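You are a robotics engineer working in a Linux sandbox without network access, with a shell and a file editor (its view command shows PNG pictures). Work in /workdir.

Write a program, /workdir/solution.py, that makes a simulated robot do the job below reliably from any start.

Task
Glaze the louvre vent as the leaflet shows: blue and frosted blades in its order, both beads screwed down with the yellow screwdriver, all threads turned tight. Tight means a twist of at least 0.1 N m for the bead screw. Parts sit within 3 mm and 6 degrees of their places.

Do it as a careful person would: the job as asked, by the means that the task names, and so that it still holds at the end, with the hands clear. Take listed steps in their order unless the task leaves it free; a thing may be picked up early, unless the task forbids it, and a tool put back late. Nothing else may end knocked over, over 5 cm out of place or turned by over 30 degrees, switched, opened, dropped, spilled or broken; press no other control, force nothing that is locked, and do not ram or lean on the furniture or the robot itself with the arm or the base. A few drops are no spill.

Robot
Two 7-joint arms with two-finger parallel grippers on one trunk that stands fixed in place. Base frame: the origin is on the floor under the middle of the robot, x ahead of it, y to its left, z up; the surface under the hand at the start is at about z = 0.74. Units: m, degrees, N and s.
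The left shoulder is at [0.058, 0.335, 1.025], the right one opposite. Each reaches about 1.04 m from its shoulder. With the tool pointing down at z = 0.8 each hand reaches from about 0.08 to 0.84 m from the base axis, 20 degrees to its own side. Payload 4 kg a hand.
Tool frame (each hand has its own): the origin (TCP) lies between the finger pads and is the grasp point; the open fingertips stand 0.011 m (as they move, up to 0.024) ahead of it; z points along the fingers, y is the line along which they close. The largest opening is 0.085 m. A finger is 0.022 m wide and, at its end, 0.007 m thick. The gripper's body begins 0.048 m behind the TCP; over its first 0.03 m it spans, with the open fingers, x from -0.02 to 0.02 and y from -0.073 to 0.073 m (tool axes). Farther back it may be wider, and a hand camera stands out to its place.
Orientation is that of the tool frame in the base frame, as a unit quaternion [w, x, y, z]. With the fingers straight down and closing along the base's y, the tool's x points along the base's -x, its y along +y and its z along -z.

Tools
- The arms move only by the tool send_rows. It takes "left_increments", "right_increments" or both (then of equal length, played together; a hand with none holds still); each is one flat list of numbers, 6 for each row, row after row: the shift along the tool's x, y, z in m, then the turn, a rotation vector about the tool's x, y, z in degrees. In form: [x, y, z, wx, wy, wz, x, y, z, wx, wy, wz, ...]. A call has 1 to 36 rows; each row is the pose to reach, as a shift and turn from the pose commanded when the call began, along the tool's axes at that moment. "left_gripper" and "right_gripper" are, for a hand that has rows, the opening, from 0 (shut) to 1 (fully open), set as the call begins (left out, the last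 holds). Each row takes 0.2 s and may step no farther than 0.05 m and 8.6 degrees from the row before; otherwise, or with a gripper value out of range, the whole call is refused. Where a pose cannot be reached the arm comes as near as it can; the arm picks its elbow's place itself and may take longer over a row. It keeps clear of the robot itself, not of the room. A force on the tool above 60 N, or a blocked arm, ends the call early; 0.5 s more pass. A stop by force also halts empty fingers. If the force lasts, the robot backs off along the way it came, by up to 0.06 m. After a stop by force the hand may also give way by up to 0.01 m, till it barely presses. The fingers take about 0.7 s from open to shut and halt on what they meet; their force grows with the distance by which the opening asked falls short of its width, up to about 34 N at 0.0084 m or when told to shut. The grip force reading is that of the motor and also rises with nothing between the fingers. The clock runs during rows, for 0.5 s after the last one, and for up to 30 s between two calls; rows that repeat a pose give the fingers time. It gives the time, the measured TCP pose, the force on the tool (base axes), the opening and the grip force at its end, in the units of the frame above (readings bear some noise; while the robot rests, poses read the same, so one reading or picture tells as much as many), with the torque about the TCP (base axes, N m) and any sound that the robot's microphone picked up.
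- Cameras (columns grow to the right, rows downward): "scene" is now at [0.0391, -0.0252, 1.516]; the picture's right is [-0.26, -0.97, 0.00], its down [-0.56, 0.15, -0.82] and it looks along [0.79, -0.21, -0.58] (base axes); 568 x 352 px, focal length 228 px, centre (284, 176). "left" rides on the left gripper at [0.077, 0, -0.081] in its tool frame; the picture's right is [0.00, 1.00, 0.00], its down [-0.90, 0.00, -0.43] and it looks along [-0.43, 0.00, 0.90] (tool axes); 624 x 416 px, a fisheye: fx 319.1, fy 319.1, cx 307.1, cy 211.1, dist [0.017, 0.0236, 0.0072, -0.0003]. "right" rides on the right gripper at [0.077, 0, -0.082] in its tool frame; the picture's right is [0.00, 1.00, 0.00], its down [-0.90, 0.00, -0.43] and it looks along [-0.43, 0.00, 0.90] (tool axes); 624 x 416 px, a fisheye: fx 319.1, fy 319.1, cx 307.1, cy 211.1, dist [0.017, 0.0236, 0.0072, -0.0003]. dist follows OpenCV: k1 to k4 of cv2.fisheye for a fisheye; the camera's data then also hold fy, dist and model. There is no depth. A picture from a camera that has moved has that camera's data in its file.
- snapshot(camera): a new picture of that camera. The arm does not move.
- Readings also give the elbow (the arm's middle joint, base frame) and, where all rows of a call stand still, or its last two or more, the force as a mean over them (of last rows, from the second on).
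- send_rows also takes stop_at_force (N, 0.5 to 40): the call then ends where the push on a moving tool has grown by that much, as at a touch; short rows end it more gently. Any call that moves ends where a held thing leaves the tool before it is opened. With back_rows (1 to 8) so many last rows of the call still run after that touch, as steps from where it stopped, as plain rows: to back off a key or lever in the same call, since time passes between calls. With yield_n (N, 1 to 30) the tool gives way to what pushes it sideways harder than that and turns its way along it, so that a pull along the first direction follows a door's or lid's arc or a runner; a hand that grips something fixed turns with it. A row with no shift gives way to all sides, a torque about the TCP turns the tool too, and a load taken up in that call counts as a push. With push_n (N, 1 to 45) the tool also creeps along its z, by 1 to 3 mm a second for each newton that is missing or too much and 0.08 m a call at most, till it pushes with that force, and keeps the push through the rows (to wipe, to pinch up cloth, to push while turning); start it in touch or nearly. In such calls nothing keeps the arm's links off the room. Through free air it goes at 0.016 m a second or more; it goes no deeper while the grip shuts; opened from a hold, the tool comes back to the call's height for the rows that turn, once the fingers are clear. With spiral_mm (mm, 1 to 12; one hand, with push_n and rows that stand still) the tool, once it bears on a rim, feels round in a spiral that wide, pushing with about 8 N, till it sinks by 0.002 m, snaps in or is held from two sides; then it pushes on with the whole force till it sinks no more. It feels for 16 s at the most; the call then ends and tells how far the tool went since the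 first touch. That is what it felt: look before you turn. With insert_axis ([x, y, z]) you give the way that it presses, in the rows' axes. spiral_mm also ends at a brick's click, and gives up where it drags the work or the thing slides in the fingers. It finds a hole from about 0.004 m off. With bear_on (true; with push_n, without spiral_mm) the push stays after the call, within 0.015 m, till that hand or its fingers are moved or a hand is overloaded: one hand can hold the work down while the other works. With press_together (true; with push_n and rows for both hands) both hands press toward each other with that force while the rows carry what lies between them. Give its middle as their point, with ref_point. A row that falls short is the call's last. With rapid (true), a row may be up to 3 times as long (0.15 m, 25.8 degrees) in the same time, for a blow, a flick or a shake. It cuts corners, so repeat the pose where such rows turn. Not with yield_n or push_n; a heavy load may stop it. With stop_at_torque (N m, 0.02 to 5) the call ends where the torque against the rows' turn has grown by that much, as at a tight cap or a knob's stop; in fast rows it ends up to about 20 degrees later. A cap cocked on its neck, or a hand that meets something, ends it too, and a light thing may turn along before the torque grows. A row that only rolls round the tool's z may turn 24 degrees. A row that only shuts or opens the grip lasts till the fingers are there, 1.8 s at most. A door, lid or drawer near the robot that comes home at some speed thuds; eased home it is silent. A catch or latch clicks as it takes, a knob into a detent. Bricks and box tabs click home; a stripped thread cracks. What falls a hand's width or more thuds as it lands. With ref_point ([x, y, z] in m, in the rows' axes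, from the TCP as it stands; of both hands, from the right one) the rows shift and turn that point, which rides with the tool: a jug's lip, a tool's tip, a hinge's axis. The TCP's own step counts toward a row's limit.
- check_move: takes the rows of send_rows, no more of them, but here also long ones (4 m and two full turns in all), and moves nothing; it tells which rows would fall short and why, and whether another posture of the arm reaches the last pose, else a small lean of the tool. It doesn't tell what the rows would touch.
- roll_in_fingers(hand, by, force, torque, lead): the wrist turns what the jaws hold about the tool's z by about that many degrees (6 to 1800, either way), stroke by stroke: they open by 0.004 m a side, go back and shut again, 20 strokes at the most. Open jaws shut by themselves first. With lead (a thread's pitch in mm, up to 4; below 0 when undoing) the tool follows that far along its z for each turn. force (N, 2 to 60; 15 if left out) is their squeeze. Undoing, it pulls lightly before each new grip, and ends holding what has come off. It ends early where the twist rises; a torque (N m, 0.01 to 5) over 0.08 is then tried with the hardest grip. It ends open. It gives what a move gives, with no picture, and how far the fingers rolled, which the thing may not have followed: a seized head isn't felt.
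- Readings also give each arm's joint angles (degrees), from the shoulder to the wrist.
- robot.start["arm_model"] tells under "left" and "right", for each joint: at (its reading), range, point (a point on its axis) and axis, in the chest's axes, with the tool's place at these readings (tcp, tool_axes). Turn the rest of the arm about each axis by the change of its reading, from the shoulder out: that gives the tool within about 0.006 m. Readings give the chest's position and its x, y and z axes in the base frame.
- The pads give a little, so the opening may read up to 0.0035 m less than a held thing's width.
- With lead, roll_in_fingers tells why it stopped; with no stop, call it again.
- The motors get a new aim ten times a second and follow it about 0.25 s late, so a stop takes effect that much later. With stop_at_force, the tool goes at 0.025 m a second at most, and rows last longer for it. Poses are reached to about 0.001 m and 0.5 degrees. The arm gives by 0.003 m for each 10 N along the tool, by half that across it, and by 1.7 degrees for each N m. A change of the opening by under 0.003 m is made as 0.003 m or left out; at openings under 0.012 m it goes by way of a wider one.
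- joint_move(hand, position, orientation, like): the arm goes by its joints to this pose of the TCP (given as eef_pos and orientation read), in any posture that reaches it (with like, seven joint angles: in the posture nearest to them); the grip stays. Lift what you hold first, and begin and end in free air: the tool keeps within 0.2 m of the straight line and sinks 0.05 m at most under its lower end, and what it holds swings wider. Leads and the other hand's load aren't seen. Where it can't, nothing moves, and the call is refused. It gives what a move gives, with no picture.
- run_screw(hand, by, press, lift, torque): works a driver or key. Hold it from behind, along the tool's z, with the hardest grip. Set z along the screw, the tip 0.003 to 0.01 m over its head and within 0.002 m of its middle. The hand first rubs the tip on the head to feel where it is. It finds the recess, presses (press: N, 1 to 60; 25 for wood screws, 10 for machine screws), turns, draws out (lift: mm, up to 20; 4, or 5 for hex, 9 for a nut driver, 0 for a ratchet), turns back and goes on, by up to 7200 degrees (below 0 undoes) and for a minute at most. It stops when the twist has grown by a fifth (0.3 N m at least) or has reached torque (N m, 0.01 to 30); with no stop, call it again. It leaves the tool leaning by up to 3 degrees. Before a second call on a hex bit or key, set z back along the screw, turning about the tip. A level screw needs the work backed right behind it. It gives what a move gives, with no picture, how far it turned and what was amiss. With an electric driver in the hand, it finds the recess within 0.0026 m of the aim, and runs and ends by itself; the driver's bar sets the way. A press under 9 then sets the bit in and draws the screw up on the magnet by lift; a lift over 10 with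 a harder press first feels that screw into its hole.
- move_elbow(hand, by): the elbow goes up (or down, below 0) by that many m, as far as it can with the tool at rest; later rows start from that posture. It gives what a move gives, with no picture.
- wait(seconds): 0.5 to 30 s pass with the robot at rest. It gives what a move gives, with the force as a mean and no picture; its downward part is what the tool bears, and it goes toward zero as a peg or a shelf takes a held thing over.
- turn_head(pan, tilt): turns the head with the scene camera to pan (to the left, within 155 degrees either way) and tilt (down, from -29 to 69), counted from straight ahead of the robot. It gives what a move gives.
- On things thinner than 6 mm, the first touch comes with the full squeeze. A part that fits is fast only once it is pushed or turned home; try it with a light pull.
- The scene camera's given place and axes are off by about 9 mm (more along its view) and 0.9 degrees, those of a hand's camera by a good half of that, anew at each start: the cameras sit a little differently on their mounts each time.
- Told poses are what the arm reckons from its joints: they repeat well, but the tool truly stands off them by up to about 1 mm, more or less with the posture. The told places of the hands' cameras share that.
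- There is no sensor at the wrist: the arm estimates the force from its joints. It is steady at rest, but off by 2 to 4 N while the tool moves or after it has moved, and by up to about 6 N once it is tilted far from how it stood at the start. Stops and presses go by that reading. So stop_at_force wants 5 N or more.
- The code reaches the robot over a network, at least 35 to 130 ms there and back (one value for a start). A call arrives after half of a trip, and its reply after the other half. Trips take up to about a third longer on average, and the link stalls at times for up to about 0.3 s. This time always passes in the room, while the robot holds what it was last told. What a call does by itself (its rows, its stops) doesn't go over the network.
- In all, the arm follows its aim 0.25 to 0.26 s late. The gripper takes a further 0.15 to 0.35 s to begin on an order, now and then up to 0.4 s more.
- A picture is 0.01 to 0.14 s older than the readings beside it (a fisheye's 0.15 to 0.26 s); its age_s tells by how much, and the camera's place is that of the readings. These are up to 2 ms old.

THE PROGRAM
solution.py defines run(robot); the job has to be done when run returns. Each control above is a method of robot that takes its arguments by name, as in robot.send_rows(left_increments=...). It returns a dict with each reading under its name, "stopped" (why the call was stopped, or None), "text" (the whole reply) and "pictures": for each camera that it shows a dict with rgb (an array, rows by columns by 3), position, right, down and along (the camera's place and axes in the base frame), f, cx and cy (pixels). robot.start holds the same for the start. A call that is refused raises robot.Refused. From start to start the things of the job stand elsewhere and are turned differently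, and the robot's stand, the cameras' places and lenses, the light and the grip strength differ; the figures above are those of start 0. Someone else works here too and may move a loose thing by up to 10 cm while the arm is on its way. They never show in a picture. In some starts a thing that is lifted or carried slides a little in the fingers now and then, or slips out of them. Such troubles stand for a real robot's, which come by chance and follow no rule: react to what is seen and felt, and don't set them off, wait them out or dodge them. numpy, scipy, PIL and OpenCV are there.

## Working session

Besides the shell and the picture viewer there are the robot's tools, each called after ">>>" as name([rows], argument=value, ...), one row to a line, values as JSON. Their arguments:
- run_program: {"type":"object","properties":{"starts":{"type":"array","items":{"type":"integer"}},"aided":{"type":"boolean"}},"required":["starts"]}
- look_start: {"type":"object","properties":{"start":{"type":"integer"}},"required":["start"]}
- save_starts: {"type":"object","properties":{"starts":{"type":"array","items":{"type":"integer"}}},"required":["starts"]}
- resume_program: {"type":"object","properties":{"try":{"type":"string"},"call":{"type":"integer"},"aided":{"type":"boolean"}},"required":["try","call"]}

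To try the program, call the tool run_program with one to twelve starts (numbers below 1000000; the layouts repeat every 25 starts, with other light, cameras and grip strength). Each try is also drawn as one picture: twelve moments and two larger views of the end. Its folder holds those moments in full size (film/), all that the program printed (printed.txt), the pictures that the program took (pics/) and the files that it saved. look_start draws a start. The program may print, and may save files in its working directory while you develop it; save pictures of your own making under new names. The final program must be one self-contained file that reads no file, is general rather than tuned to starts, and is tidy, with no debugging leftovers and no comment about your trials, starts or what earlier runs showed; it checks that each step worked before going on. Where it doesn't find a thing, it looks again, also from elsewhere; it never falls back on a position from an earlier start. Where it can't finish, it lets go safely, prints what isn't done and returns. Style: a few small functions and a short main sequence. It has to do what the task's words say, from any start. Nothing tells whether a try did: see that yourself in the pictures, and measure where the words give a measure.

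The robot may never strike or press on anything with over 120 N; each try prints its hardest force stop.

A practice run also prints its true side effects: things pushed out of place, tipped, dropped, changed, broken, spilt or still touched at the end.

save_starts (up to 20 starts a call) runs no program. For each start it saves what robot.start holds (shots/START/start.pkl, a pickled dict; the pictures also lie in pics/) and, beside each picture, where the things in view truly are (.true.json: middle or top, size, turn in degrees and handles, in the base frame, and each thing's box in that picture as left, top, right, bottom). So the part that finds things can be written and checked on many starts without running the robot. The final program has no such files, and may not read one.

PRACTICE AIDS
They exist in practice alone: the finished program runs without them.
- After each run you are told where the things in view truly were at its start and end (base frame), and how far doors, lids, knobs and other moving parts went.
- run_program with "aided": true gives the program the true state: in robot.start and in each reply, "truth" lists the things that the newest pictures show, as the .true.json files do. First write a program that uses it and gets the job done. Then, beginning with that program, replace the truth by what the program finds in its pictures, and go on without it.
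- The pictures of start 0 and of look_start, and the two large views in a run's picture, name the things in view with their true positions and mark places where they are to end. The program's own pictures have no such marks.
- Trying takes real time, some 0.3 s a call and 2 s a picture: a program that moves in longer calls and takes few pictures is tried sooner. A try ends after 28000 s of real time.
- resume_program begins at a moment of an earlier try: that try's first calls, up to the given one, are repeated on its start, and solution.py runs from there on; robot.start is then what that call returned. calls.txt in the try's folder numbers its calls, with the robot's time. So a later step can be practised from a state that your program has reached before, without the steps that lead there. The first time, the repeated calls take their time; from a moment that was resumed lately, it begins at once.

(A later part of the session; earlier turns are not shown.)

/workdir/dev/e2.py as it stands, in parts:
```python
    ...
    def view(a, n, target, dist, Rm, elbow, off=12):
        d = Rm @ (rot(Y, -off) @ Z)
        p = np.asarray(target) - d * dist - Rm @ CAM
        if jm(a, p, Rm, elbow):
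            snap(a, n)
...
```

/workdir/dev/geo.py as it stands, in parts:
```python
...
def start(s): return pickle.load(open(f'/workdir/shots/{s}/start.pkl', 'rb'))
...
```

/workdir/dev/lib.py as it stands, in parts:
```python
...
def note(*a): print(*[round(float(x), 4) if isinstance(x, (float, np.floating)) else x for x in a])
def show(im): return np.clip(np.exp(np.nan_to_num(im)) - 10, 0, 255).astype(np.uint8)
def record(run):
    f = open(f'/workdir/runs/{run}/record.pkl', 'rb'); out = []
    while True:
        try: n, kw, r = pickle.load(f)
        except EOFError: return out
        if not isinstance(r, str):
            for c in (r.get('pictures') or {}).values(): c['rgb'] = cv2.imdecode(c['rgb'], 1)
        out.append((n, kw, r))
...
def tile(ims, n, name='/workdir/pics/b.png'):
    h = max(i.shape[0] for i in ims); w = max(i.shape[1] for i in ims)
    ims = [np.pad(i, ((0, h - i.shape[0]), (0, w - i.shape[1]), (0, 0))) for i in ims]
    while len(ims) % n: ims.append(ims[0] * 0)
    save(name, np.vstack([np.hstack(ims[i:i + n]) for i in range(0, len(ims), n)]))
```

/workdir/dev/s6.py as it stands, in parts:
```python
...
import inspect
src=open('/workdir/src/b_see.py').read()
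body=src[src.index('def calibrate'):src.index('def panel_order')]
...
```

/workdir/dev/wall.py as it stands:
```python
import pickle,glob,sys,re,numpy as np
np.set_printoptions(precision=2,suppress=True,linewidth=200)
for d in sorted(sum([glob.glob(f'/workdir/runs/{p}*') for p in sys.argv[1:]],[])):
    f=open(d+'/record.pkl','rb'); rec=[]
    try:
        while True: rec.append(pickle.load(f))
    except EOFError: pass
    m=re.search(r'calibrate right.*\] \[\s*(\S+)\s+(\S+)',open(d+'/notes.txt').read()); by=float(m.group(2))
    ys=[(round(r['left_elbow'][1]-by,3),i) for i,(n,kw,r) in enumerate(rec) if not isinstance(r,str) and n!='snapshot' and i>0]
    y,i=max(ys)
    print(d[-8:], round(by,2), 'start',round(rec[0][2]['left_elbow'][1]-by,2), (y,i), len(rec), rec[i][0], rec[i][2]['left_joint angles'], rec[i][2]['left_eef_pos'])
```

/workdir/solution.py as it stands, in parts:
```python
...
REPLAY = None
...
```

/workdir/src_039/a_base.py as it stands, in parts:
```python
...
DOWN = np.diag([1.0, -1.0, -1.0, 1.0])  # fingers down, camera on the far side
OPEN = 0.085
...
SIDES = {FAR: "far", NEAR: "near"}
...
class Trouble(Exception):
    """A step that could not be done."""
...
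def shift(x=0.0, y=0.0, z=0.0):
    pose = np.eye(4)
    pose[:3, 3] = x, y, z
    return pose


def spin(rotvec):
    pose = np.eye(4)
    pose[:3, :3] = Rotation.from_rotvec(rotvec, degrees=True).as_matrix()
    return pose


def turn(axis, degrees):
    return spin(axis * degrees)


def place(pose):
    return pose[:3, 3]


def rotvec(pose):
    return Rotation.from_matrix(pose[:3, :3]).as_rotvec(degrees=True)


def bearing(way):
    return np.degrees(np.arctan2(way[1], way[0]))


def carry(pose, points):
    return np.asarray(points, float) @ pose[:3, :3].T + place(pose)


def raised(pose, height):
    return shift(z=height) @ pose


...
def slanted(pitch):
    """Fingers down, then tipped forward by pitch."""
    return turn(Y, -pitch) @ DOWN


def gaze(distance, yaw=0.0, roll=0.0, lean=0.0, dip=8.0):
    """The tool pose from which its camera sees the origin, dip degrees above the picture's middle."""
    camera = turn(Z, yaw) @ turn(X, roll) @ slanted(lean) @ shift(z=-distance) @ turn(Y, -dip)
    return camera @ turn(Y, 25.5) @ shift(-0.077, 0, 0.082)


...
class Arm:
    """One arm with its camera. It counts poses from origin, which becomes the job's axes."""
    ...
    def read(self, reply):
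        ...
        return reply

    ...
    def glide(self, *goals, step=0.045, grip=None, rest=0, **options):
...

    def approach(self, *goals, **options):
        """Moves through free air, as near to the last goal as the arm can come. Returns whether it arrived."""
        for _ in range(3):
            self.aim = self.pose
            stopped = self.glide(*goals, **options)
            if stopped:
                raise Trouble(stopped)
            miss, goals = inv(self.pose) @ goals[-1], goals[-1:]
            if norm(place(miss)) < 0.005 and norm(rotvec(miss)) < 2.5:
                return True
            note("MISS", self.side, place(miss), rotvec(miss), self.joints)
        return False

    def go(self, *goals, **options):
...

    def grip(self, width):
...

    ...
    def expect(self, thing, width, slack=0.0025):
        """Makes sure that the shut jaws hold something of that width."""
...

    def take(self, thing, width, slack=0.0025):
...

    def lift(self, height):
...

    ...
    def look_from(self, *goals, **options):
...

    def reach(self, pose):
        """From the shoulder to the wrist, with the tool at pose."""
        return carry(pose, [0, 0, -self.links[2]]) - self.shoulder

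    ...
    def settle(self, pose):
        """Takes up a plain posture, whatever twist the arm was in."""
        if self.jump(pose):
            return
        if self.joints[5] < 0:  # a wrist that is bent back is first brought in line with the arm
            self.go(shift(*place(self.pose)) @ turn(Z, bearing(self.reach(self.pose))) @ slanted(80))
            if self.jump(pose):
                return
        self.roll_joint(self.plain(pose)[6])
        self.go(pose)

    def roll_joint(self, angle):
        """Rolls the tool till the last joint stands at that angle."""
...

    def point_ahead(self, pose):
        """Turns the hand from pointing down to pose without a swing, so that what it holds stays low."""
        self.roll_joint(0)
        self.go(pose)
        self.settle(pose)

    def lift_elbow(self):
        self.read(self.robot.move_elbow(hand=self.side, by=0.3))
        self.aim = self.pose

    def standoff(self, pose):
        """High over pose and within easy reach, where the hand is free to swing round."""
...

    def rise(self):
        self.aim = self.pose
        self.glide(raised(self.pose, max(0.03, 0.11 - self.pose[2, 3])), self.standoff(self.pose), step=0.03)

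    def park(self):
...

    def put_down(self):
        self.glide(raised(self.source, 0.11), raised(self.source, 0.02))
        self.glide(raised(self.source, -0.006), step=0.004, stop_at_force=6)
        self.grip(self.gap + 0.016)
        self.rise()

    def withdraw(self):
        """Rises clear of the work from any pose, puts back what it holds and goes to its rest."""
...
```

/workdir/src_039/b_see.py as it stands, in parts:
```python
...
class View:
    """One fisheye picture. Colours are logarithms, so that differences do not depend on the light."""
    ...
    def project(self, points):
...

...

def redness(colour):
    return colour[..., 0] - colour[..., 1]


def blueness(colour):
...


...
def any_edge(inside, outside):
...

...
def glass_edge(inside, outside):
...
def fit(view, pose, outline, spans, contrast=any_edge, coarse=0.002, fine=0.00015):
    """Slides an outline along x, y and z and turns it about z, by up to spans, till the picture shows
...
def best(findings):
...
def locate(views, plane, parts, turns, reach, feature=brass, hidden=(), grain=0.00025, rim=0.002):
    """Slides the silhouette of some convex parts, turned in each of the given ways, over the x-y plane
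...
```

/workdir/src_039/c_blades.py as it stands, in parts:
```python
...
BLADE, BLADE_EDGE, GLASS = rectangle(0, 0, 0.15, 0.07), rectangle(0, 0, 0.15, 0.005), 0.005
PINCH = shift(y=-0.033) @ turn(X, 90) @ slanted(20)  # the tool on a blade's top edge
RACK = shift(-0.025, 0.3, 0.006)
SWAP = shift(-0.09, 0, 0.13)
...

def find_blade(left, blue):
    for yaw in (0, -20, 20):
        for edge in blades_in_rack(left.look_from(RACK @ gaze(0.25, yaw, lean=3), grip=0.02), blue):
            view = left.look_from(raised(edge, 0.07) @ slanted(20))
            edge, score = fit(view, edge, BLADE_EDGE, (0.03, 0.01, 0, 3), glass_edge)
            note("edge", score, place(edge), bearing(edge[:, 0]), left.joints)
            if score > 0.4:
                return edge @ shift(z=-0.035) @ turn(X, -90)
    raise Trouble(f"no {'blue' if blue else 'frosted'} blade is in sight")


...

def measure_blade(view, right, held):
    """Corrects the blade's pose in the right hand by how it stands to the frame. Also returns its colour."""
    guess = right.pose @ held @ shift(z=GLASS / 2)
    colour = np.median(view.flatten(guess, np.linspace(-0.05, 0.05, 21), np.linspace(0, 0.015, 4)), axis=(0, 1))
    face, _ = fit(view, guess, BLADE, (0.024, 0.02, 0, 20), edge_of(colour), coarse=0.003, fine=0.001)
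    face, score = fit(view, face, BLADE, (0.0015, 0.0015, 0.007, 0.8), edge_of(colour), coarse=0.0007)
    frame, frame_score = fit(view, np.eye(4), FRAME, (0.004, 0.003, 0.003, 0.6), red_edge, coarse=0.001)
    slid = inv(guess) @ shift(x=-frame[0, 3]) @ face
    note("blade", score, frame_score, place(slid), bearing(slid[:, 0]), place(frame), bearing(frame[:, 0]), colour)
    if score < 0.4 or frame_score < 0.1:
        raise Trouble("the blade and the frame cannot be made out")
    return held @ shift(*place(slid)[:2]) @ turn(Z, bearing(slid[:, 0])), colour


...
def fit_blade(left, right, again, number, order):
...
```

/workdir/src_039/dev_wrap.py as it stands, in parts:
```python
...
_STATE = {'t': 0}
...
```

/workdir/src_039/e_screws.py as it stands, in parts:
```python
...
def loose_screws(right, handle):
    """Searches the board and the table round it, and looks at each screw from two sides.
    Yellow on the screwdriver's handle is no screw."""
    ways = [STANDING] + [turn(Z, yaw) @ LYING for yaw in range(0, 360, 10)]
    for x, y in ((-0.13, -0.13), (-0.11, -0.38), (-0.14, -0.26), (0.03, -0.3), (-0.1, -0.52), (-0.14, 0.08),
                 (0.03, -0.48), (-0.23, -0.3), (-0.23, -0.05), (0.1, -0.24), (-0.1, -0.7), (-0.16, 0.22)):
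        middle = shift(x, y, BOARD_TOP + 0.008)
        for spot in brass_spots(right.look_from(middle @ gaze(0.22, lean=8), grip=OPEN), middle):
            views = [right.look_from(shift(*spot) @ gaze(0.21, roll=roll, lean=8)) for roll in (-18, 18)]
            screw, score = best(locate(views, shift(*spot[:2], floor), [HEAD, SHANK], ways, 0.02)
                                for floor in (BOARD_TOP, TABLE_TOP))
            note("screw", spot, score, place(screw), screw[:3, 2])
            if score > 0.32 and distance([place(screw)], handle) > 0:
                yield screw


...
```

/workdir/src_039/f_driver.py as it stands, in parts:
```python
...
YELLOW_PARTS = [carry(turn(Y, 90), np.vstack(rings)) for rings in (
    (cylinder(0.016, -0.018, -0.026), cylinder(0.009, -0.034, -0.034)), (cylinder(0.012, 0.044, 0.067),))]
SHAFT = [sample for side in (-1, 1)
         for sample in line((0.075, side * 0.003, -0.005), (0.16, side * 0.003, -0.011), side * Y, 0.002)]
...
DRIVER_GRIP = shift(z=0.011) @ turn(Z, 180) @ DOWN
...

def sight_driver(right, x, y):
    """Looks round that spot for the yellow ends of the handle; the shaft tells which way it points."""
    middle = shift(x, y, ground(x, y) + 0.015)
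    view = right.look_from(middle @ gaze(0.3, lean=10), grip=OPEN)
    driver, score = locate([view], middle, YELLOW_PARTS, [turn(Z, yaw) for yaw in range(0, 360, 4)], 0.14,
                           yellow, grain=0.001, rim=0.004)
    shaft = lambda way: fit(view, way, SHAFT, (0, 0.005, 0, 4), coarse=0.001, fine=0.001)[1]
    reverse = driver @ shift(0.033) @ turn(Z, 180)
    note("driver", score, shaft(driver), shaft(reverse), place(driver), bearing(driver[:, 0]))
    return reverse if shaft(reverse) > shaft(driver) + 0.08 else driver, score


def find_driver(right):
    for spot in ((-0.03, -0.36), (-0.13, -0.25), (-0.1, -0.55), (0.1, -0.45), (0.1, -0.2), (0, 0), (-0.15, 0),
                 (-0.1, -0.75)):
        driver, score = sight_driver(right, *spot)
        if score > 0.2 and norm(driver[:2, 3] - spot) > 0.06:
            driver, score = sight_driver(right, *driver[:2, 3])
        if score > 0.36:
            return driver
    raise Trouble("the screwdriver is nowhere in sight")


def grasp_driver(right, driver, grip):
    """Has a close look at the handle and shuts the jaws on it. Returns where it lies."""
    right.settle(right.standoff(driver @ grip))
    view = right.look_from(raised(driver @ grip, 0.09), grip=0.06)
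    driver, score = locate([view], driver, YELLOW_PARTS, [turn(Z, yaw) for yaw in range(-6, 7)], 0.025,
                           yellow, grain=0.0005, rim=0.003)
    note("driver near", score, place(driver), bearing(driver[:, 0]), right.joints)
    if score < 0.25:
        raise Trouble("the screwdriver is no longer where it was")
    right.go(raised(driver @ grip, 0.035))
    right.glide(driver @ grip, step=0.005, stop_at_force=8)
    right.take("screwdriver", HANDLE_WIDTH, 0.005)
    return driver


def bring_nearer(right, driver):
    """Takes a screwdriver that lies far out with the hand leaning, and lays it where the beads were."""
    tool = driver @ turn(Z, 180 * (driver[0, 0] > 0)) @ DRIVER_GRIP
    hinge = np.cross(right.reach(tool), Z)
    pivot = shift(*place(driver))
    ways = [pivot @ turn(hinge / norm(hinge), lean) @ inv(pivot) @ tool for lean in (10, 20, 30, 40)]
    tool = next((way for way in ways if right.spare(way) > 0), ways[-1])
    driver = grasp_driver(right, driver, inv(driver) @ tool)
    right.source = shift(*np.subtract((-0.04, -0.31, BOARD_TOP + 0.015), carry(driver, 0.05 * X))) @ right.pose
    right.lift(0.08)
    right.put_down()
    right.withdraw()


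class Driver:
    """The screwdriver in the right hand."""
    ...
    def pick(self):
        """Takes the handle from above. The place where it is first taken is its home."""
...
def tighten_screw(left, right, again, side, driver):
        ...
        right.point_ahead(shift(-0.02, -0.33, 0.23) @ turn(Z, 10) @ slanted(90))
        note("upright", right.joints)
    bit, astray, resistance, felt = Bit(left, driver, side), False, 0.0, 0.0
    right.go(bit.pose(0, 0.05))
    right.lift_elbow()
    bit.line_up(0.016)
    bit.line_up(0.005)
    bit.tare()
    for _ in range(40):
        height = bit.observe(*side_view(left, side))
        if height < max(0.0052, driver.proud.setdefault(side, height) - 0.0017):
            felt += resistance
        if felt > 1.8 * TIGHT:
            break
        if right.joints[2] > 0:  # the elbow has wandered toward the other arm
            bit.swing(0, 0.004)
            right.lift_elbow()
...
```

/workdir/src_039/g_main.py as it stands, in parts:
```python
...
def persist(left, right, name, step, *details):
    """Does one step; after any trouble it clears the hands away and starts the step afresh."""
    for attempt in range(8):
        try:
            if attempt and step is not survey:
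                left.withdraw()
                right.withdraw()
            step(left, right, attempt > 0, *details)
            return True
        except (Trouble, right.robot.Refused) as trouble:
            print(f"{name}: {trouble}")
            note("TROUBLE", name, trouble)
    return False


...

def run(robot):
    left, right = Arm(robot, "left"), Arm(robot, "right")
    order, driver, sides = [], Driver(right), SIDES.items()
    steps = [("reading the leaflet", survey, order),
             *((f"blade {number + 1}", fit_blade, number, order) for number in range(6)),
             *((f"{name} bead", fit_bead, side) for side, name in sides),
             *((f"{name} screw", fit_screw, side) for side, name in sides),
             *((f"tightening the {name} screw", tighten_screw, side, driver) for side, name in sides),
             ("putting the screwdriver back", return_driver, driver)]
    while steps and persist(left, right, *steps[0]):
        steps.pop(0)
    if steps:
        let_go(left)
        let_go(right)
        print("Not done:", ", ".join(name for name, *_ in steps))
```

```bash
cd /workdir; python - <<'E'
import re
def sub(f,a,b):
    s=open(f).read(); assert s.count(a)==1,(f,a,s.count(a)); open(f,'w').write(s.replace(a,b))
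A,B,C,F='src/a_base.py','src/b_see.py','src/c_blades.py','src/f_driver.py'
sub(A,'''            self.go(shift(*place(self.pose)) @ turn(Z, bearing(self.reach(self.pose))) @ slanted(80))
''','''            self.go(shift(*place(self.pose)) @ turn(Z, bearing(self.reach(self.pose))) @ slanted(80))
''')
sub(A,'''        """Turns the hand from pointing down to pose without a swing, so that what it holds stays low."""
        self.roll_joint(0)
        self.go(pose)
''','''        """Turns the hand from pointing down to pose without a swing, so that what it holds stays low.
        The whole arm lies in one upright plane while the wrist bends through straight."""
        in_plane = lambda at, pitch: shift(*place(at)) @ turn(Z, bearing(place(at) - self.shoulder)) @ slanted(pitch)
        self.roll_joint(0)
        self.go(in_plane(self.pose, 0))
        self.lift_elbow()
        self.go(in_plane(pose, 78), pose)
''')
sub(A,"self.grip(self.gap + 0.016)","self.grip(min(self.gap + 0.016, OPEN))")
sub(A,'''    def rise(self):
''','''    def look_twice(self, spot, distance):
        """Two pictures of a spot, from its left and from its right."""
        return [self.look_from(shift(*spot) @ gaze(distance, roll=roll, lean=8), grip=OPEN) for roll in (-18, 18)]

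    def rise(self):
''') if False else None
sub(A,'''    def reach(self, pose):
''','''    def look_twice(self, spot, distance):
        """Two pictures of a spot, from its left and from its right."""
        return [self.look_from(shift(*spot) @ gaze(distance, roll=roll, lean=8), grip=OPEN) for roll in (-18, 18)]

    def reach(self, pose):
''')
sub('src/e_screws.py','''[right.look_from(shift(*spot) @ gaze(0.21, roll=roll, lean=8)) for roll in (-18, 18)]''','''right.look_twice(spot, 0.21)''')
sub(B,'''def redness(colour):''','''class Stereo:
    """Several views in which an outline is fitted at once."""

    def __init__(self, views):
        self.views, self.pose, self.focus = views, views[0].pose, views[0].focus

    def colour(self, points):
        return np.hstack([view.colour(points) for view in self.views])


def redness(colour):''')
sub(C,'''RACK = shift''','''SPAN = shift(-0.058, 0, 0.012) @ DOWN  # the tool across a blade that lies flat
RACK = shift''')
sub(C,'''def find_blade(left, blue):
''','''def standing_blade(left, blue):
    """A blade of that colour in the rack; None if there is none."""
''')
s=open(C).read()
a=s.index('''    raise Trouble(f"no {'blue' if blue''');b=s.index('def measure_blade')
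s=s[:a]+'''

def fallen_blade(left, blue):
    """A blade of that colour that lies on or beside the rack."""
    contrast = lambda inside, outside: glass_edge(inside, outside) + 0.5 * any_edge(inside, outside)
    for x, y in ((-0.025, 0.28), (-0.025, 0.43), (-0.15, 0.3)):
        middle = shift(x, y, -0.055)
        views = Stereo(left.look_twice(place(middle), 0.28))
        blade, _ = best(fit(views, middle @ turn(X, roll), BLADE[::3], (0.08, 0.1, 0.016, 90), contrast, 0.008, 0.003)
                        for roll in (0, -15, 15, -30, 30))
        for axis, step in ((X, 3), (Y, 3), (X, 1), (Y, 1)):
            blade, score = best(fit(views, blade @ turn(axis, k * step), BLADE, (0.003, 0.003, 0.005, 2), contrast,
                                    0.0015, 0.0005) for k in range(-3, 4))
        colour = np.nanmedian(views.colour(carry(blade, 0.6 * np.array(BLADE)[None, :, :3])), axis=(0, 1))
        note("fallen", score, place(blade), rotvec(blade), colour)
        if score > 0.75 and (blueness(colour) > 0.35) == blue and blade[1, 3] > 0.15:
            return blade @ shift(z=-GLASS / 2) @ turn(Z, 180 * (blade[0, 0] < 0))
    raise Trouble(f"no {'blue' if blue else 'frosted'} blade is in sight")


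def hand_over(left, right, hold, width):
    """The left hand lifts its blade and passes it to the right one, which can lean as the slots do."""
    left.take("blade", width)
    right.go(SWAP @ shift(y=-0.06) @ PINCH, grip=0.03)
    left.lift(0.1)
    left.go(SWAP @ hold)
    left.expect("blade", width)
    right.go(SWAP @ PINCH, step=0.02)
    right.take("blade", GLASS)
    right.source = None
    left.grip(min(width + 0.025, OPEN))


def fetch_blade(left, right, blue):
    blade = standing_blade(left, blue)
    if blade is not None:
        left.go(raised(blade @ PINCH, 0.02))
        left.glide(blade @ PINCH, step=0.01)
        hand_over(left, right, turn(X, 180) @ PINCH, GLASS)
        left.go(shift(y=0.07) @ left.aim)
    else:
        grasp = fallen_blade(left, blue) @ SPAN
        left.settle(left.standoff(grasp))
        left.go(raised(grasp, 0.12), grasp @ shift(z=-0.02), grip=0.082)
        left.glide(grasp @ shift(z=0.006), step=0.003, stop_at_force=5)
        left.glide(left.aim @ shift(z=-0.003))
        hand_over(left, right, SPAN, 0.07)
        left.lift(0.06)
        left.park()


'''+s[b:]
open(C,'w').write(s)
sub(F,'''def sight_driver(right, x, y):
    """Looks round that spot for the yellow ends of the handle; the shaft tells which way it points."""
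''','''def by_shaft(view, driver):
    """The handle's ends look much alike; the shaft tells which way it points."""
    shaft = lambda way: fit(view, way, SHAFT, (0, 0.005, 0, 4), coarse=0.001, fine=0.001)[1]
    reverse = driver @ shift(0.033) @ turn(Z, 180)
    note("driver", shaft(driver), shaft(reverse), place(driver), bearing(driver[:, 0]), driver[2, 0])
    return reverse if shaft(reverse) > shaft(driver) + 0.08 else driver


def sight_driver(right, x, y):
    """Looks round that spot for the yellow ends of a handle that lies level."""
''')
s=open(F).read()
a=s.index('''    shaft = lambda way: fit(view, way, SHAFT, (0, 0.005, 0, 4), coarse=0.001, fine=0.001)[1]
    reverse = driver @ shift(0.033) @ turn(Z, 180)
    note("driver", score''');b=s.index('def find_driver')
s=s[:a]+'''    note("sight", score)
    return by_shaft(view, driver), score


def leaning_driver(right, near):
    """Finds a handle at any height and slope near that place, from two sides."""
    views, heading, slope = right.look_twice(near, 0.27), 0, 0
    for heights, yaws, pitches, reach, grain in (
            (np.arange(-0.06, 0.05, 0.015) - near[2], range(0, 360, 12), (-20, 0, 20, 40), 0.1, 0.002),
            (np.arange(-0.012, 0.013, 0.004), range(-9, 10, 3), range(-15, 16, 5), 0.014, 0.001)):
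        ways = [turn(Z, heading + yaw) @ turn(Y, slope + pitch) for yaw in yaws for pitch in pitches]
        driver, score = best(locate(views, shift(*near + height * Z), YELLOW_PARTS, ways, reach, yellow,
                                    grain=grain, rim=0.004) for height in heights)
        near, heading, slope = place(driver), bearing(driver[:, 0]), -np.degrees(np.arcsin(driver[2, 0]))
        note("leaning", score, near, heading, slope)
    return by_shaft(Stereo(views), driver), score


'''+s[b:]
open(F,'w').write(s)
sub(F,'''        if score > 0.36:
            return driver''','''        if 0.2 < score < 0.5:
            driver, score = leaning_driver(right, place(driver))
        if score > 0.36:
            return driver''')
sub(F,"        right.lift(0.08)\n\n    def track","        right.lift(0.08 if driver[1, 3] < -0.33 else 0.11)\n\n    def track")
E
grep -n "def fit" -A3 src/b_see.py | head; python - <<'E'
exec(open('/workdir/dev/lib.py').read())
import re
def views_of(run, idxs, side):
    rec=record(run); t=open(f'/workdir/runs/{run}/notes.txt').read()
    m=re.search(r'calibrate '+side+r' \S+ \S+ \[(.*?)\] \[(.*?)\] (\S+)',t); v=np.array(m.group(1).split(),float); o=np.array(m.group(2).split(),float)
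    origin=shift(*o)@turn(Z,float(m.group(3))); mount=shift(*v[:3]/1000)@spin(v[3:6])
    pics=[(i,p) for i,x in enumerate(rec) if not isinstance(x[2],str) and x[0]=='snapshot' for p in x[2]['pictures'].values()]
    return [View([q for q in pics if q[0]<=k][-1][1],origin,mount) for k in idxs]
class Fake:
    def __init__(s,v): s.v=v
    def look_twice(s,*a): return s.v
t=time.time()
print(fallen_blade(Fake(views_of('039_start172',[153,155],'left')),False), time.time()-t)
for idx in ([340,342],[410,412]):
    t=time.time(); vs=views_of('039_start165',idx,'right')
    d,s=leaning_driver(Fake(vs),np.array([-0.06,-0.21,-0.049])); print(time.time()-t)
vs=views_of('039_start165',[342,345],'right'); d,s=leaning_driver(Fake(vs),np.array([-0.06,-0.21,-0.049]))
ims=[]
for v in vs:
    im=show(v.image).copy()
    for p in YELLOW_PARTS: cv2.polylines(im,[cv2.convexHull(np.int32(v.project(carry(d,p))))],True,(255,0,0))
    cv2.circle(im,tuple(np.int32(v.project(carry(d,[0.169,0,0])))),3,(255,0,0)); ims.append(im)
tile(ims,2)
E
```

```text
92:def fit(view, pose, outline, spans, contrast=any_edge, coarse=0.002, fine=0.00015):
93-    """Slides an outline along x, y and z and turns it about z, by up to spans, till the picture shows
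94-    the most contrast across it. Returns the pose and that contrast."""
95-    outline, spans = np.array(outline), np.array(spans, float)
fallen 0.9145 [-0.0245  0.2383 -0.041 ] [-2.      0.0228  0.6529] [5.5087 5.5411 5.5511]
[[ 0.9999 -0.0114  0.0002 -0.0245]
 [ 0.0114  0.9993  0.0349  0.2382]
 [-0.0006 -0.0349  0.9994 -0.0435]
 [ 0.      0.      0.      1.    ]] 4.405860424041748
leaning 0.432 [-0.048 -0.148  0.015] -72.0 20.0
leaning 0.5276 [-0.048 -0.144  0.007] -66.0 20.0
driver 0.5959 0.2246 [-0.048 -0.144  0.007] -66.0 -0.342
1.971792221069336
leaning 0.5052 [-0.034 -0.158 -0.015] -60.0 20.0
leaning 0.5746 [-0.036 -0.157 -0.015] -54.0 20.0
driver 0.4472 0.2742 [-0.036 -0.157 -0.015] -54.0 -0.342
1.9927332401275635
leaning 0.4427 [-0.044 -0.134 -0.015] -72.0 -0.0
leaning 0.5189 [-0.046 -0.139 -0.003] -69.0 10.0
driver 0.5254 0.242 [-0.046 -0.139 -0.003] -69.0 -0.1736
```

View /workdir/pics/b.png

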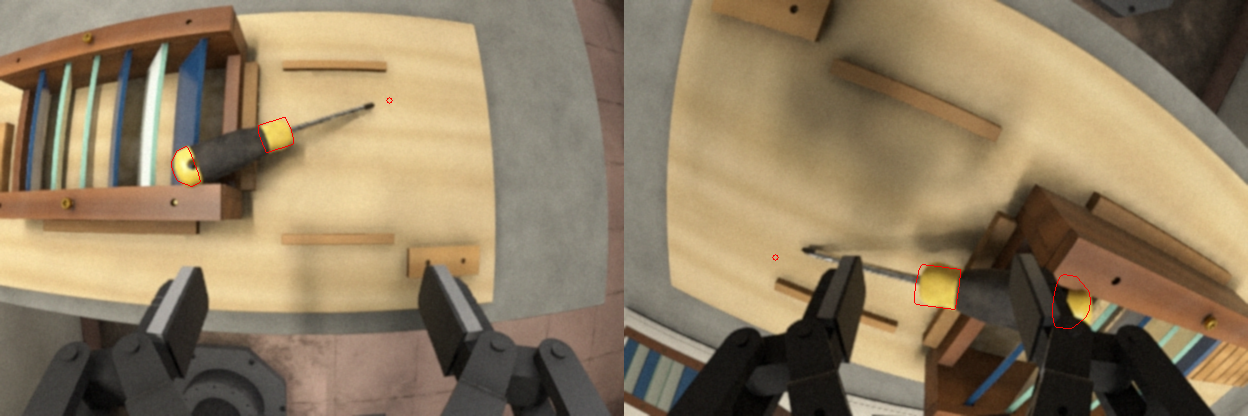

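```bash
cd /workdir; sed -i 's/view = right.look_from(raised(driver @ grip, 0.09), grip=0.06)/view = right.look_from(raised(driver @ grip, 0.09), grip=0.06)/; s/    right.go(raised(driver @ grip, 0.035))/    right.go(driver @ grip @ shift(z=-0.035), grip=0.05)/' src/f_driver.py; grep -n "0.035" src/f_driver.py; sed -n 145,152p runs/039_start172/calls.txt | cut -c1-120; cat > src/t_stop6.py <<'E'
E
python - <<'E'
g=open('/workdir/src/g_main.py').read()
open('/workdir/src/t_stop6.py','w').write(g.replace("    while steps and","    steps = steps[:7]\n    while steps and"))
E
./b.sh "('039_start172', 149)" t_stop6.py
```

```text
80:    right.go(driver @ grip @ shift(z=-0.035), grip=0.05)
145 250.6 s send_rows
146 254.5 s send_rows
147 257.0 s send_rows
148 258.4 s send_rows
149 258.4 s snapshot
150 261.2 s send_rows
151 261.3 s snapshot
152 263.0 s send_rows
```

>>> resume_program(try="039_start172", call=149)

```text
start 172: the program ran to its end; ended at 367 s after 56 calls; force stops 0; side effects: none; picture: runs/040_start172/film.png
truly, at the start (base frame, m): blue blade middle [0.695, 0.296, 0.79], turned -90.0 degrees; frosted blade middle [0.695, 0.26, 0.79], turned -90.0 degrees; frosted blade middle [0.695, 0.368, 0.79], turned -90.0 degrees; blue blade middle [0.695, 0.332, 0.79], turned -90.0 degrees; frosted blade middle [0.695, 0.44, 0.79], turned -90.0 degrees; blue blade middle [0.695, 0.404, 0.79], turned -90.0 degrees; glazing bead middle [0.695, -0.165, 0.768], turned 0.0 degrees; glazing bead middle [0.695, -0.225, 0.768], turned 0.0 degrees; bead screw middle [0.534, 0.019, 0.764], turned -156.0 degrees; bead screw middle [0.529, -0.382, 0.744], turned 168.0 degrees; louvre frame middle [0.72, 0.05, 0.79], turned -90.0 degrees
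truly, at the end (base frame, m): blue blade middle [0.721, 0.15, 0.789], turned 90.0 degrees; frosted blade middle [0.721, -0.01, 0.789], turned 90.0 degrees; frosted blade middle [0.721, 0.11, 0.789], turned 90.0 degrees; blue blade middle [0.721, 0.03, 0.789], turned 90.0 degrees; frosted blade middle [0.721, 0.07, 0.789], turned 90.0 degrees; blue blade middle [0.721, -0.05, 0.789], turned 90.0 degrees; glazing bead middle [0.695, -0.165, 0.768], turned 0.0 degrees; glazing bead middle [0.695, -0.225, 0.768], turned 0.0 degrees; bead screw middle [0.534, 0.019, 0.764], turned -156.0 degrees; louvre frame middle [0.721, 0.05, 0.79], turned -90.0 degrees; louvre job board middle [0.695, 0.05, 0.755], turned -90.0 degrees; cross screwdriver middle [0.74, -0.31, 0.77], turned 0.0 degrees; louvre leaflet middle [1.026, -0.266, 0.873], turned -90.0 degrees
blade 2: stopped in row 5 (left hand): the held thing left the tool; the commanded pose is now the measured one
```

```bash
cd /workdir; sed -n '/|149\]/,$p' runs/040_start172/notes.txt | grep -v rack | cut -c1-170; python dev/last.py 3 040_start172:157,159,180; cat >> src/t_old_point.py <<'E'
_new_point_ahead = Arm.point_ahead
def _point_ahead(self, pose):
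    if _STATE.get('n', 0) >= REPLAY[1]:
        return _new_point_ahead(self, pose)
    self.roll_joint(0); self.go(pose); self.settle(pose)
Arm.point_ahead = _point_ahead
E
cat src/g_main.py src/t_old_point.py > src/t_165.py; sed -i 's/for _ in range(40):/for _ in range(40):/' src/f_driver.py; ./b.sh "('039_start165', 334)" t_165.py; sed -n 333,336p runs/039_start165/calls.txt
```

```text
[258|149] seated 0.9478 [0.     0.0006 0.    ]
[290|159] fallen 0.9264 [-0.0245  0.238  -0.0432] [-2.      0.0228  0.6529] [5.4099 5.451  5.4423]
[302|162] STOP stopped in row 9 (left hand): the force on the tool changed by as much as was asked; the commanded pose now li
[325|176] EXTRA [('left hand out of reach, approached as far as the arm can', 'row 1')]
[325|177] blade 1.1535 0.1743 [ 0.0008  0.0044 -0.0012] -2.8552 [ 0.002  -0.0033 -0.0011] -0.671 [5.3345 5.3721 5.3405]
[330|179] short 0.0004 [0.12 0.13 0.31] [-11.5  65.6 -46.3  76.1  12.1  23.  -19.2]
[333|182] seated 1.0079 [0.     0.0006 0.    ]
[337|186] edge 0.8475 [-0.025   0.3541  0.006 ] 0.112 [ 14.7  43.7  40.5  83.3 -43.   47.6  38.3]
[357|199] EXTRA [('left hand out of reach, approached as far as the arm can', 'row 1')]
[357|200] blade 0.9725 0.1806 [-0.0038  0.0073 -0.0028] -1.1988 [ 0.0014 -0.001  -0.0008] -0.245 [3.7088 4.335  4.7278]
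[363|202] short 0.0003 [0.1  0.24 0.34] [-16.3  64.8 -46.4  79.2   9.2  21.3 -13.9]
[367|205] seated 1.0365 [0.     0.0005 0.    ]
[367|205] end wall 14:04:12 cpu 27.065
333 559.5 s joint_move
334 560.8 s send_rows
335 562.5 s send_rows
336 563.8 s joint_move
```

View /workdir/runs/040_start172/film.png

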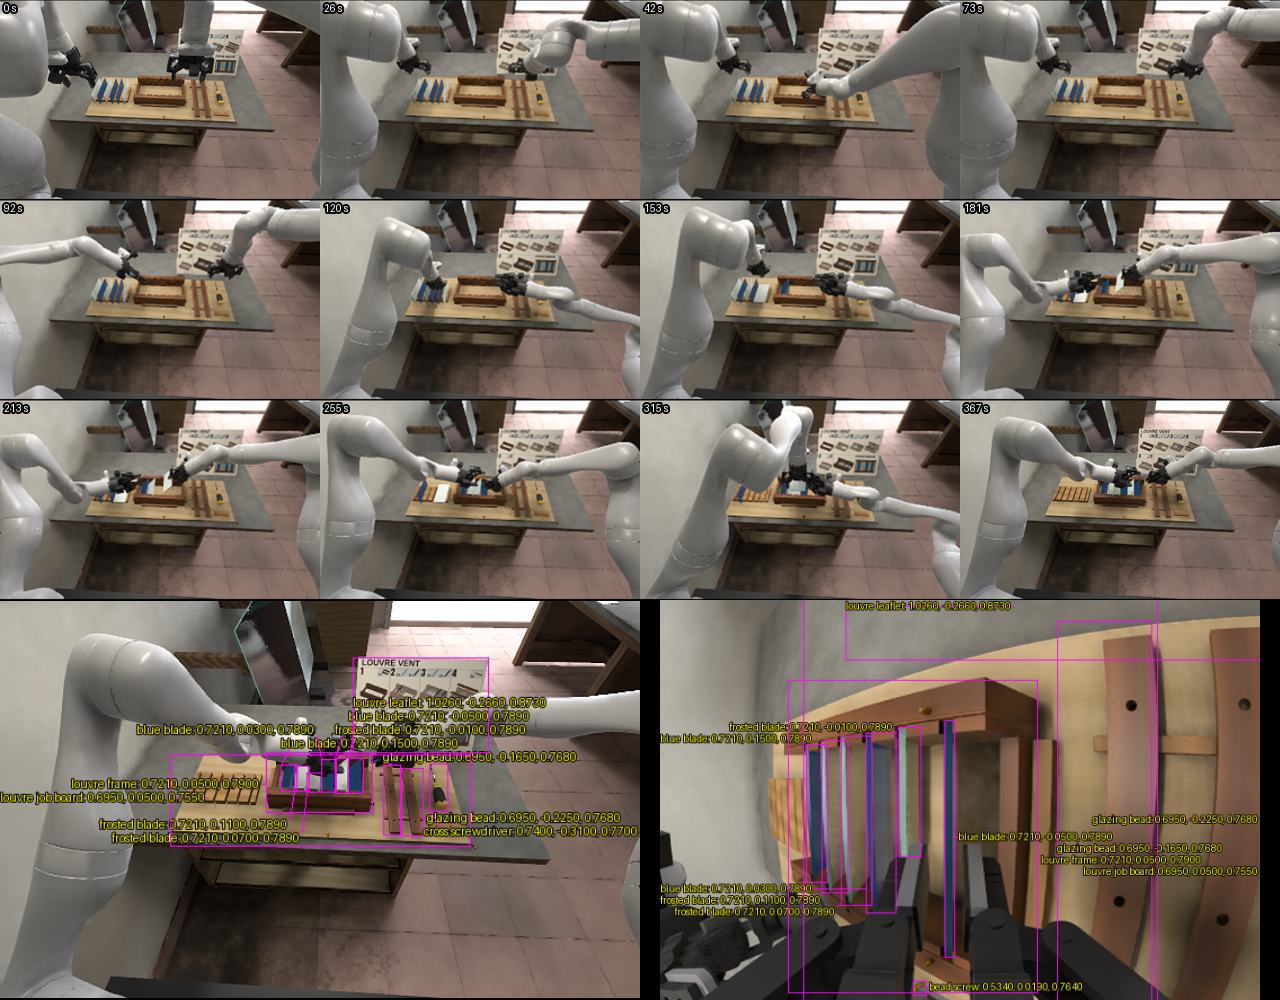

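```bash
cd /workdir; python dev/wall.py 040; cat > src/t_lean_main.py <<'E'
def displace_driver(left, right, again, driver, k):
    if again:
        return
    driver.pick()
    x, y, z, yaw, pitch = [(-0.02, -0.15, 0.005, -70, 20), (-0.082, -0.06, 0.028, 10, 0), (-0.09, -0.25, -0.04, 85, -25), (-0.04, -0.145, 0.012, -100, 22)][k]
    goal = shift(x, y, z) @ turn(Z, yaw) @ turn(Y, pitch) @ DRIVER_GRIP
    right.settle(right.standoff(goal))
    right.source = goal
    right.put_down()
    right.withdraw()


def repick(left, right, again, driver):
    if not right.holding:
        driver.pick()
    note("repicked", right.gap)
    right.point_ahead(shift(-0.02, -0.33, 0.23) @ turn(Z, 10) @ slanted(90))
    note("upright", right.joints)


def displace_blade(left, right, again, k):
    if again:
        return
    edge = RACK @ shift(y=0.09) @ shift(z=-0.035) @ turn(X, -90)
    left.go(raised(edge @ PINCH, 0.05), grip=0.02)
    left.glide(edge @ PINCH, step=0.01)
    left.take("blade", GLASS)
    left.lift(0.04)
    dy, yaw = [(0.012, 0), (0.025, 10), (0.05, -25), (0.008, 3)][k]
    left.go(shift(y=dy) @ left.aim)
    goal = RACK @ shift(y=0.09 + dy, z=-0.045) @ turn(Z, yaw) @ turn(X, -25) @ shift(z=0.035) @ turn(X, -90) @ PINCH
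    left.go(goal)
    left.grip(0.05)
    left.withdraw()


def refetch(left, right, again):
    global standing_blade
    standing_blade = lambda *a: None
    fit_blade(left, right, again, 0, [False])


def run(robot):
    left, right = Arm(robot, "left"), Arm(robot, "right")
    order, driver, sides = [], Driver(right), SIDES.items()
    k = int(abs(robot.start["left_eef_pos"][0] * 1e4 + robot.start["right_eef_pos"][1] * 1e4)) % 4
    steps = [("reading the leaflet", survey, order), ("displace blade", displace_blade, k), ("refetch", refetch),
             *((f"{name} bead", fit_bead, side) for side, name in sides),
             ("displace driver", displace_driver, driver, k), ("repick", repick, driver),
             ("putting the screwdriver back", return_driver, driver)]
    note("K", k)
    for step in steps:
        if not persist(left, right, *step):
            print("FAILED", step[0])
E
python - <<'E'
g=open('/workdir/src/g_main.py').read()
s=g[:g.index('def run(')].replace("range(8)","range(3)")
open('/workdir/src/t_lean.py','w').write(s+open('/workdir/src/t_lean_main.py').read())
E
./b.sh None t_lean.py
```

```text
start172 0.05 start 0.14 (0.509, 38) 206 send_rows [-35.6, 64.9, -75.0, 84.1, 38.1, 40.5, 22.4] [0.6753, 0.1514, 0.9315]
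```

>>> run_program(starts=[147,141,146,134])

```text
start 147: the program ran to its end; ended at 390 s after 181 calls; force stops 1, the hardest at 64 N; side effects: none; picture: runs/041_start147/film.png
truly, at the start (base frame, m): blue blade middle [0.695, 0.296, 0.79], turned -90.0 degrees; frosted blade middle [0.695, 0.26, 0.79], turned -90.0 degrees; frosted blade middle [0.695, 0.368, 0.79], turned -90.0 degrees; blue blade middle [0.695, 0.332, 0.79], turned -90.0 degrees; frosted blade middle [0.695, 0.44, 0.79], turned -90.0 degrees; blue blade middle [0.695, 0.404, 0.79], turned -90.0 degrees; glazing bead middle [0.695, -0.165, 0.768], turned 0.0 degrees; glazing bead middle [0.695, -0.225, 0.768], turned 0.0 degrees; bead screw middle [0.534, 0.019, 0.764], turned -156.0 degrees; bead screw middle [0.529, -0.382, 0.744], turned 168.0 degrees; louvre frame middle [0.72, 0.05, 0.79], turned -90.0 degrees; louvre job board middle [0.695, 0.05, 0.755], turned -90.0 degrees
truly, at the end (base frame, m): blue blade middle [0.696, 0.298, 0.79], turned -90.0 degrees; frosted blade middle [0.696, 0.257, 0.79], turned -90.0 degrees; frosted blade middle [0.695, 0.37, 0.79], turned -90.0 degrees; blue blade middle [0.695, 0.332, 0.79], turned -90.0 degrees; frosted blade middle [0.699, 0.477, 0.761], turned 90.0 degrees; blue blade middle [0.695, 0.403, 0.79], turned -90.0 degrees; glazing bead middle [0.802, 0.049, 0.824], turned 90.0 degrees; glazing bead middle [0.638, 0.05, 0.824], turned 90.0 degrees; bead screw middle [0.534, 0.019, 0.764], turned -156.0 degrees; cross screwdriver middle [0.744, -0.31, 0.77], turned -2.0 degrees; louvre frame middle [0.72, 0.05, 0.79], turned -90.0 degrees; louvre job board middle [0.695, 0.05, 0.755],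 turned -90.0 degrees; louvre leaflet middle [1.026, -0.266, 0.873], turned -90.0 degrees
refetch: stopped in row 1 (left hand): the force on the tool passed its limit at 64 N (the readings are from after the stop); the commanded pose is now the measured one
refetch: the left hand cannot reach its place
refetch: no frosted blade is in sight
FAILED refetch

start 141: the program ran to its end; ended at 409 s after 193 calls; force stops 0; side effects: none; picture: runs/041_start141/film.png
truly, at the start (base frame, m): blue blade middle [0.695, 0.246, 0.79], turned -90.0 degrees; frosted blade middle [0.695, 0.21, 0.79], turned -90.0 degrees; frosted blade middle [0.695, 0.318, 0.79], turned -90.0 degrees; blue blade middle [0.695, 0.282, 0.79], turned -90.0 degrees; frosted blade middle [0.695, 0.39, 0.79], turned -90.0 degrees; blue blade middle [0.695, 0.354, 0.79], turned -90.0 degrees; glazing bead middle [0.695, -0.215, 0.768], turned 0.0 degrees; glazing bead middle [0.695, -0.275, 0.768], turned 0.0 degrees; bead screw middle [0.521, -0.394, 0.749], turned -79.0 degrees; bead screw middle [0.553, -0.428, 0.749], turned 127.0 degrees; louvre frame middle [0.72, 0.0, 0.79], turned -90.0 degrees; louvre job board middle [0.695, 0.0, 0.755], turned -90.0 degrees
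truly, at the end (base frame, m): blue blade middle [0.695, 0.248, 0.79], turned -90.0 degrees; frosted blade middle [0.695, 0.21, 0.79], turned -90.0 degrees; frosted blade middle [0.695, 0.318, 0.79], turned -90.0 degrees; blue blade middle [0.695, 0.282, 0.79], turned -90.0 degrees; frosted blade middle [0.694, 0.473, 0.742], turned -83.0 degrees; blue blade middle [0.695, 0.356, 0.79], turned -90.0 degrees; glazing bead middle [0.802, -0.001, 0.824], turned 90.0 degrees; glazing bead middle [0.638, 0.0, 0.824], turned 90.0 degrees; bead screw middle [0.521, -0.394, 0.749], turned -79.0 degrees; cross screwdriver middle [0.741, -0.358, 0.77], turned 0.0 degrees; louvre frame middle [0.72, 0.0, 0.79], turned -90.0 degrees; louvre job board middle [0.695, 0.0, 0.755], turned -90.0 degrees; louvre leaflet middle [1.051, -0.178, 0.873], turned -91.0 degrees
refetch: no frosted blade is in sight
refetch: the left hand does not hold the blade
refetch: the left hand cannot reach its place
FAILED refetch

start 146: the program ran to its end; ended at 522 s after 257 calls; force stops 1, the hardest at 60 N; side effects: none; picture: runs/041_start146/film.png
truly, at the start (base frame, m): blue blade middle [0.745, 0.196, 0.79], turned -90.0 degrees; frosted blade middle [0.745, 0.16, 0.79], turned -90.0 degrees; frosted blade middle [0.745, 0.268, 0.79], turned -90.0 degrees; blue blade middle [0.745, 0.232, 0.79], turned -90.0 degrees; frosted blade middle [0.745, 0.34, 0.79], turned -90.0 degrees; blue blade middle [0.745, 0.304, 0.79], turned -90.0 degrees; glazing bead middle [0.745, -0.265, 0.768], turned 0.0 degrees; glazing bead middle [0.745, -0.325, 0.768], turned 0.0 degrees; bead screw middle [0.601, -0.193, 0.764], turned -82.0 degrees; bead screw middle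 [0.567, -0.301, 0.744], turned -91.0 degrees
truly, at the end (base frame, m): blue blade middle [0.745, 0.196, 0.79], turned -90.0 degrees; frosted blade middle [0.745, 0.16, 0.79], turned -90.0 degrees; frosted blade middle [0.745, 0.268, 0.79], turned -90.0 degrees; blue blade middle [0.745, 0.232, 0.79], turned -90.0 degrees; frosted blade middle [0.746, 0.339, 0.79], turned -90.0 degrees; blue blade middle [0.745, 0.304, 0.79], turned -90.0 degrees; glazing bead middle [0.852, -0.05, 0.824], turned 90.0 degrees; glazing bead middle [0.688, -0.05, 0.824], turned 90.0 degrees; bead screw middle [0.601, -0.193, 0.764], turned -82.0 degrees; bead screw middle [0.567, -0.301, 0.744], turned -91.0 degrees; cross screwdriver middle [0.687, -0.242, 0.815], turned 86.0 degrees; louvre frame middle [0.77, -0.05, 0.79], turned -90.0 degrees; louvre job board middle [0.745, -0.05, 0.755], turned -90.0 degrees; louvre leaflet middle [1.07, -0.351, 0.873], turned -86.0 degrees
displace blade: stopped in row 5 (left hand): the force on the tool passed its limit at 60 N (the readings are from after the stop); the commanded pose is now the measured one
refetch: no frosted blade is in sight
refetch: no frosted blade is in sight
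refetch: no frosted blade is in sight
FAILED refetch
far bead: the bead does not lie on its pins
far bead: the right hand does not hold the bead
far bead: stopped (right hand): the held thing left the tool; the commanded pose is now the measured one
FAILED far bead
repick: the screwdriver is no longer where it was
repick: the screwdriver is no longer where it was
repick: the screwdriver is no longer where it was
FAILED repick
putting the screwdriver back: the screwdriver is no longer where it was
putting the screwdriver back: the screwdriver is no longer where it was
putting the screwdriver back: the screwdriver is no longer where it was
FAILED putting the screwdriver back

start 134: the program ran to its end; ended at 545 s after 286 calls; force stops 0; side effects: none; picture: runs/041_start134/film.png
truly, at the start (base frame, m): blue blade middle [0.745, 0.196, 0.79], turned -90.0 degrees; frosted blade middle [0.745, 0.16, 0.79], turned -90.0 degrees; frosted blade middle [0.745, 0.268, 0.79], turned -90.0 degrees; blue blade middle [0.745, 0.232, 0.79], turned -90.0 degrees; frosted blade middle [0.745, 0.34, 0.79], turned -90.0 degrees; blue blade middle [0.745, 0.304, 0.79], turned -90.0 degrees; glazing bead middle [0.745, -0.265, 0.768], turned 0.0 degrees; glazing bead middle [0.745, -0.325, 0.768], turned 0.0 degrees; bead screw middle [0.57, -0.235, 0.749], turned -28.0 degrees; bead screw middle [0.599, -0.407, 0.764], turned -178.0 degrees; louvre frame middle [0.77, -0.05, 0.79], turned -90.0 degrees; louvre job board middle [0.745, -0.05, 0.755], turned -90.0 degrees
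truly, at the end (base frame, m): blue blade middle [0.745, 0.196, 0.79], turned -90.0 degrees; frosted blade middle [0.745, 0.16, 0.79], turned -90.0 degrees; frosted blade middle [0.745, 0.268, 0.79], turned -90.0 degrees; blue blade middle [0.745, 0.232, 0.79], turned -90.0 degrees; frosted blade middle [0.745, 0.373, 0.763], turned 90.0 degrees; blue blade middle [0.745, 0.304, 0.79], turned -90.0 degrees; glazing bead middle [0.852, -0.05, 0.824], turned 90.0 degrees; glazing bead middle [0.688, -0.05, 0.824], turned 90.0 degrees; bead screw middle [0.57, -0.235, 0.749], turned -28.0 degrees; cross screwdriver middle [0.719, -0.249, 0.788], turned -101.0 degrees; louvre frame middle [0.77, -0.05, 0.79], turned -90.0 degrees; louvre job board middle [0.745, -0.05, 0.755], turned -90.0 degrees; louvre leaflet middle [1.077, -0.3, 0.873], turned -88.0 degrees
refetch: no frosted blade is in sight
refetch: no frosted blade is in sight
refetch: no frosted blade is in sight
FAILED refetch
repick: the right hand cannot reach its place
repick: the right hand does not hold the screwdriver
repick: the right hand does not hold the screwdriver
FAILED repick
putting the screwdriver back: the right hand does not hold the screwdriver
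putting the screwdriver back: the screwdriver is no longer where it was
putting the screwdriver back: the right hand does not hold the screwdriver
FAILED putting the screwdriver back
```

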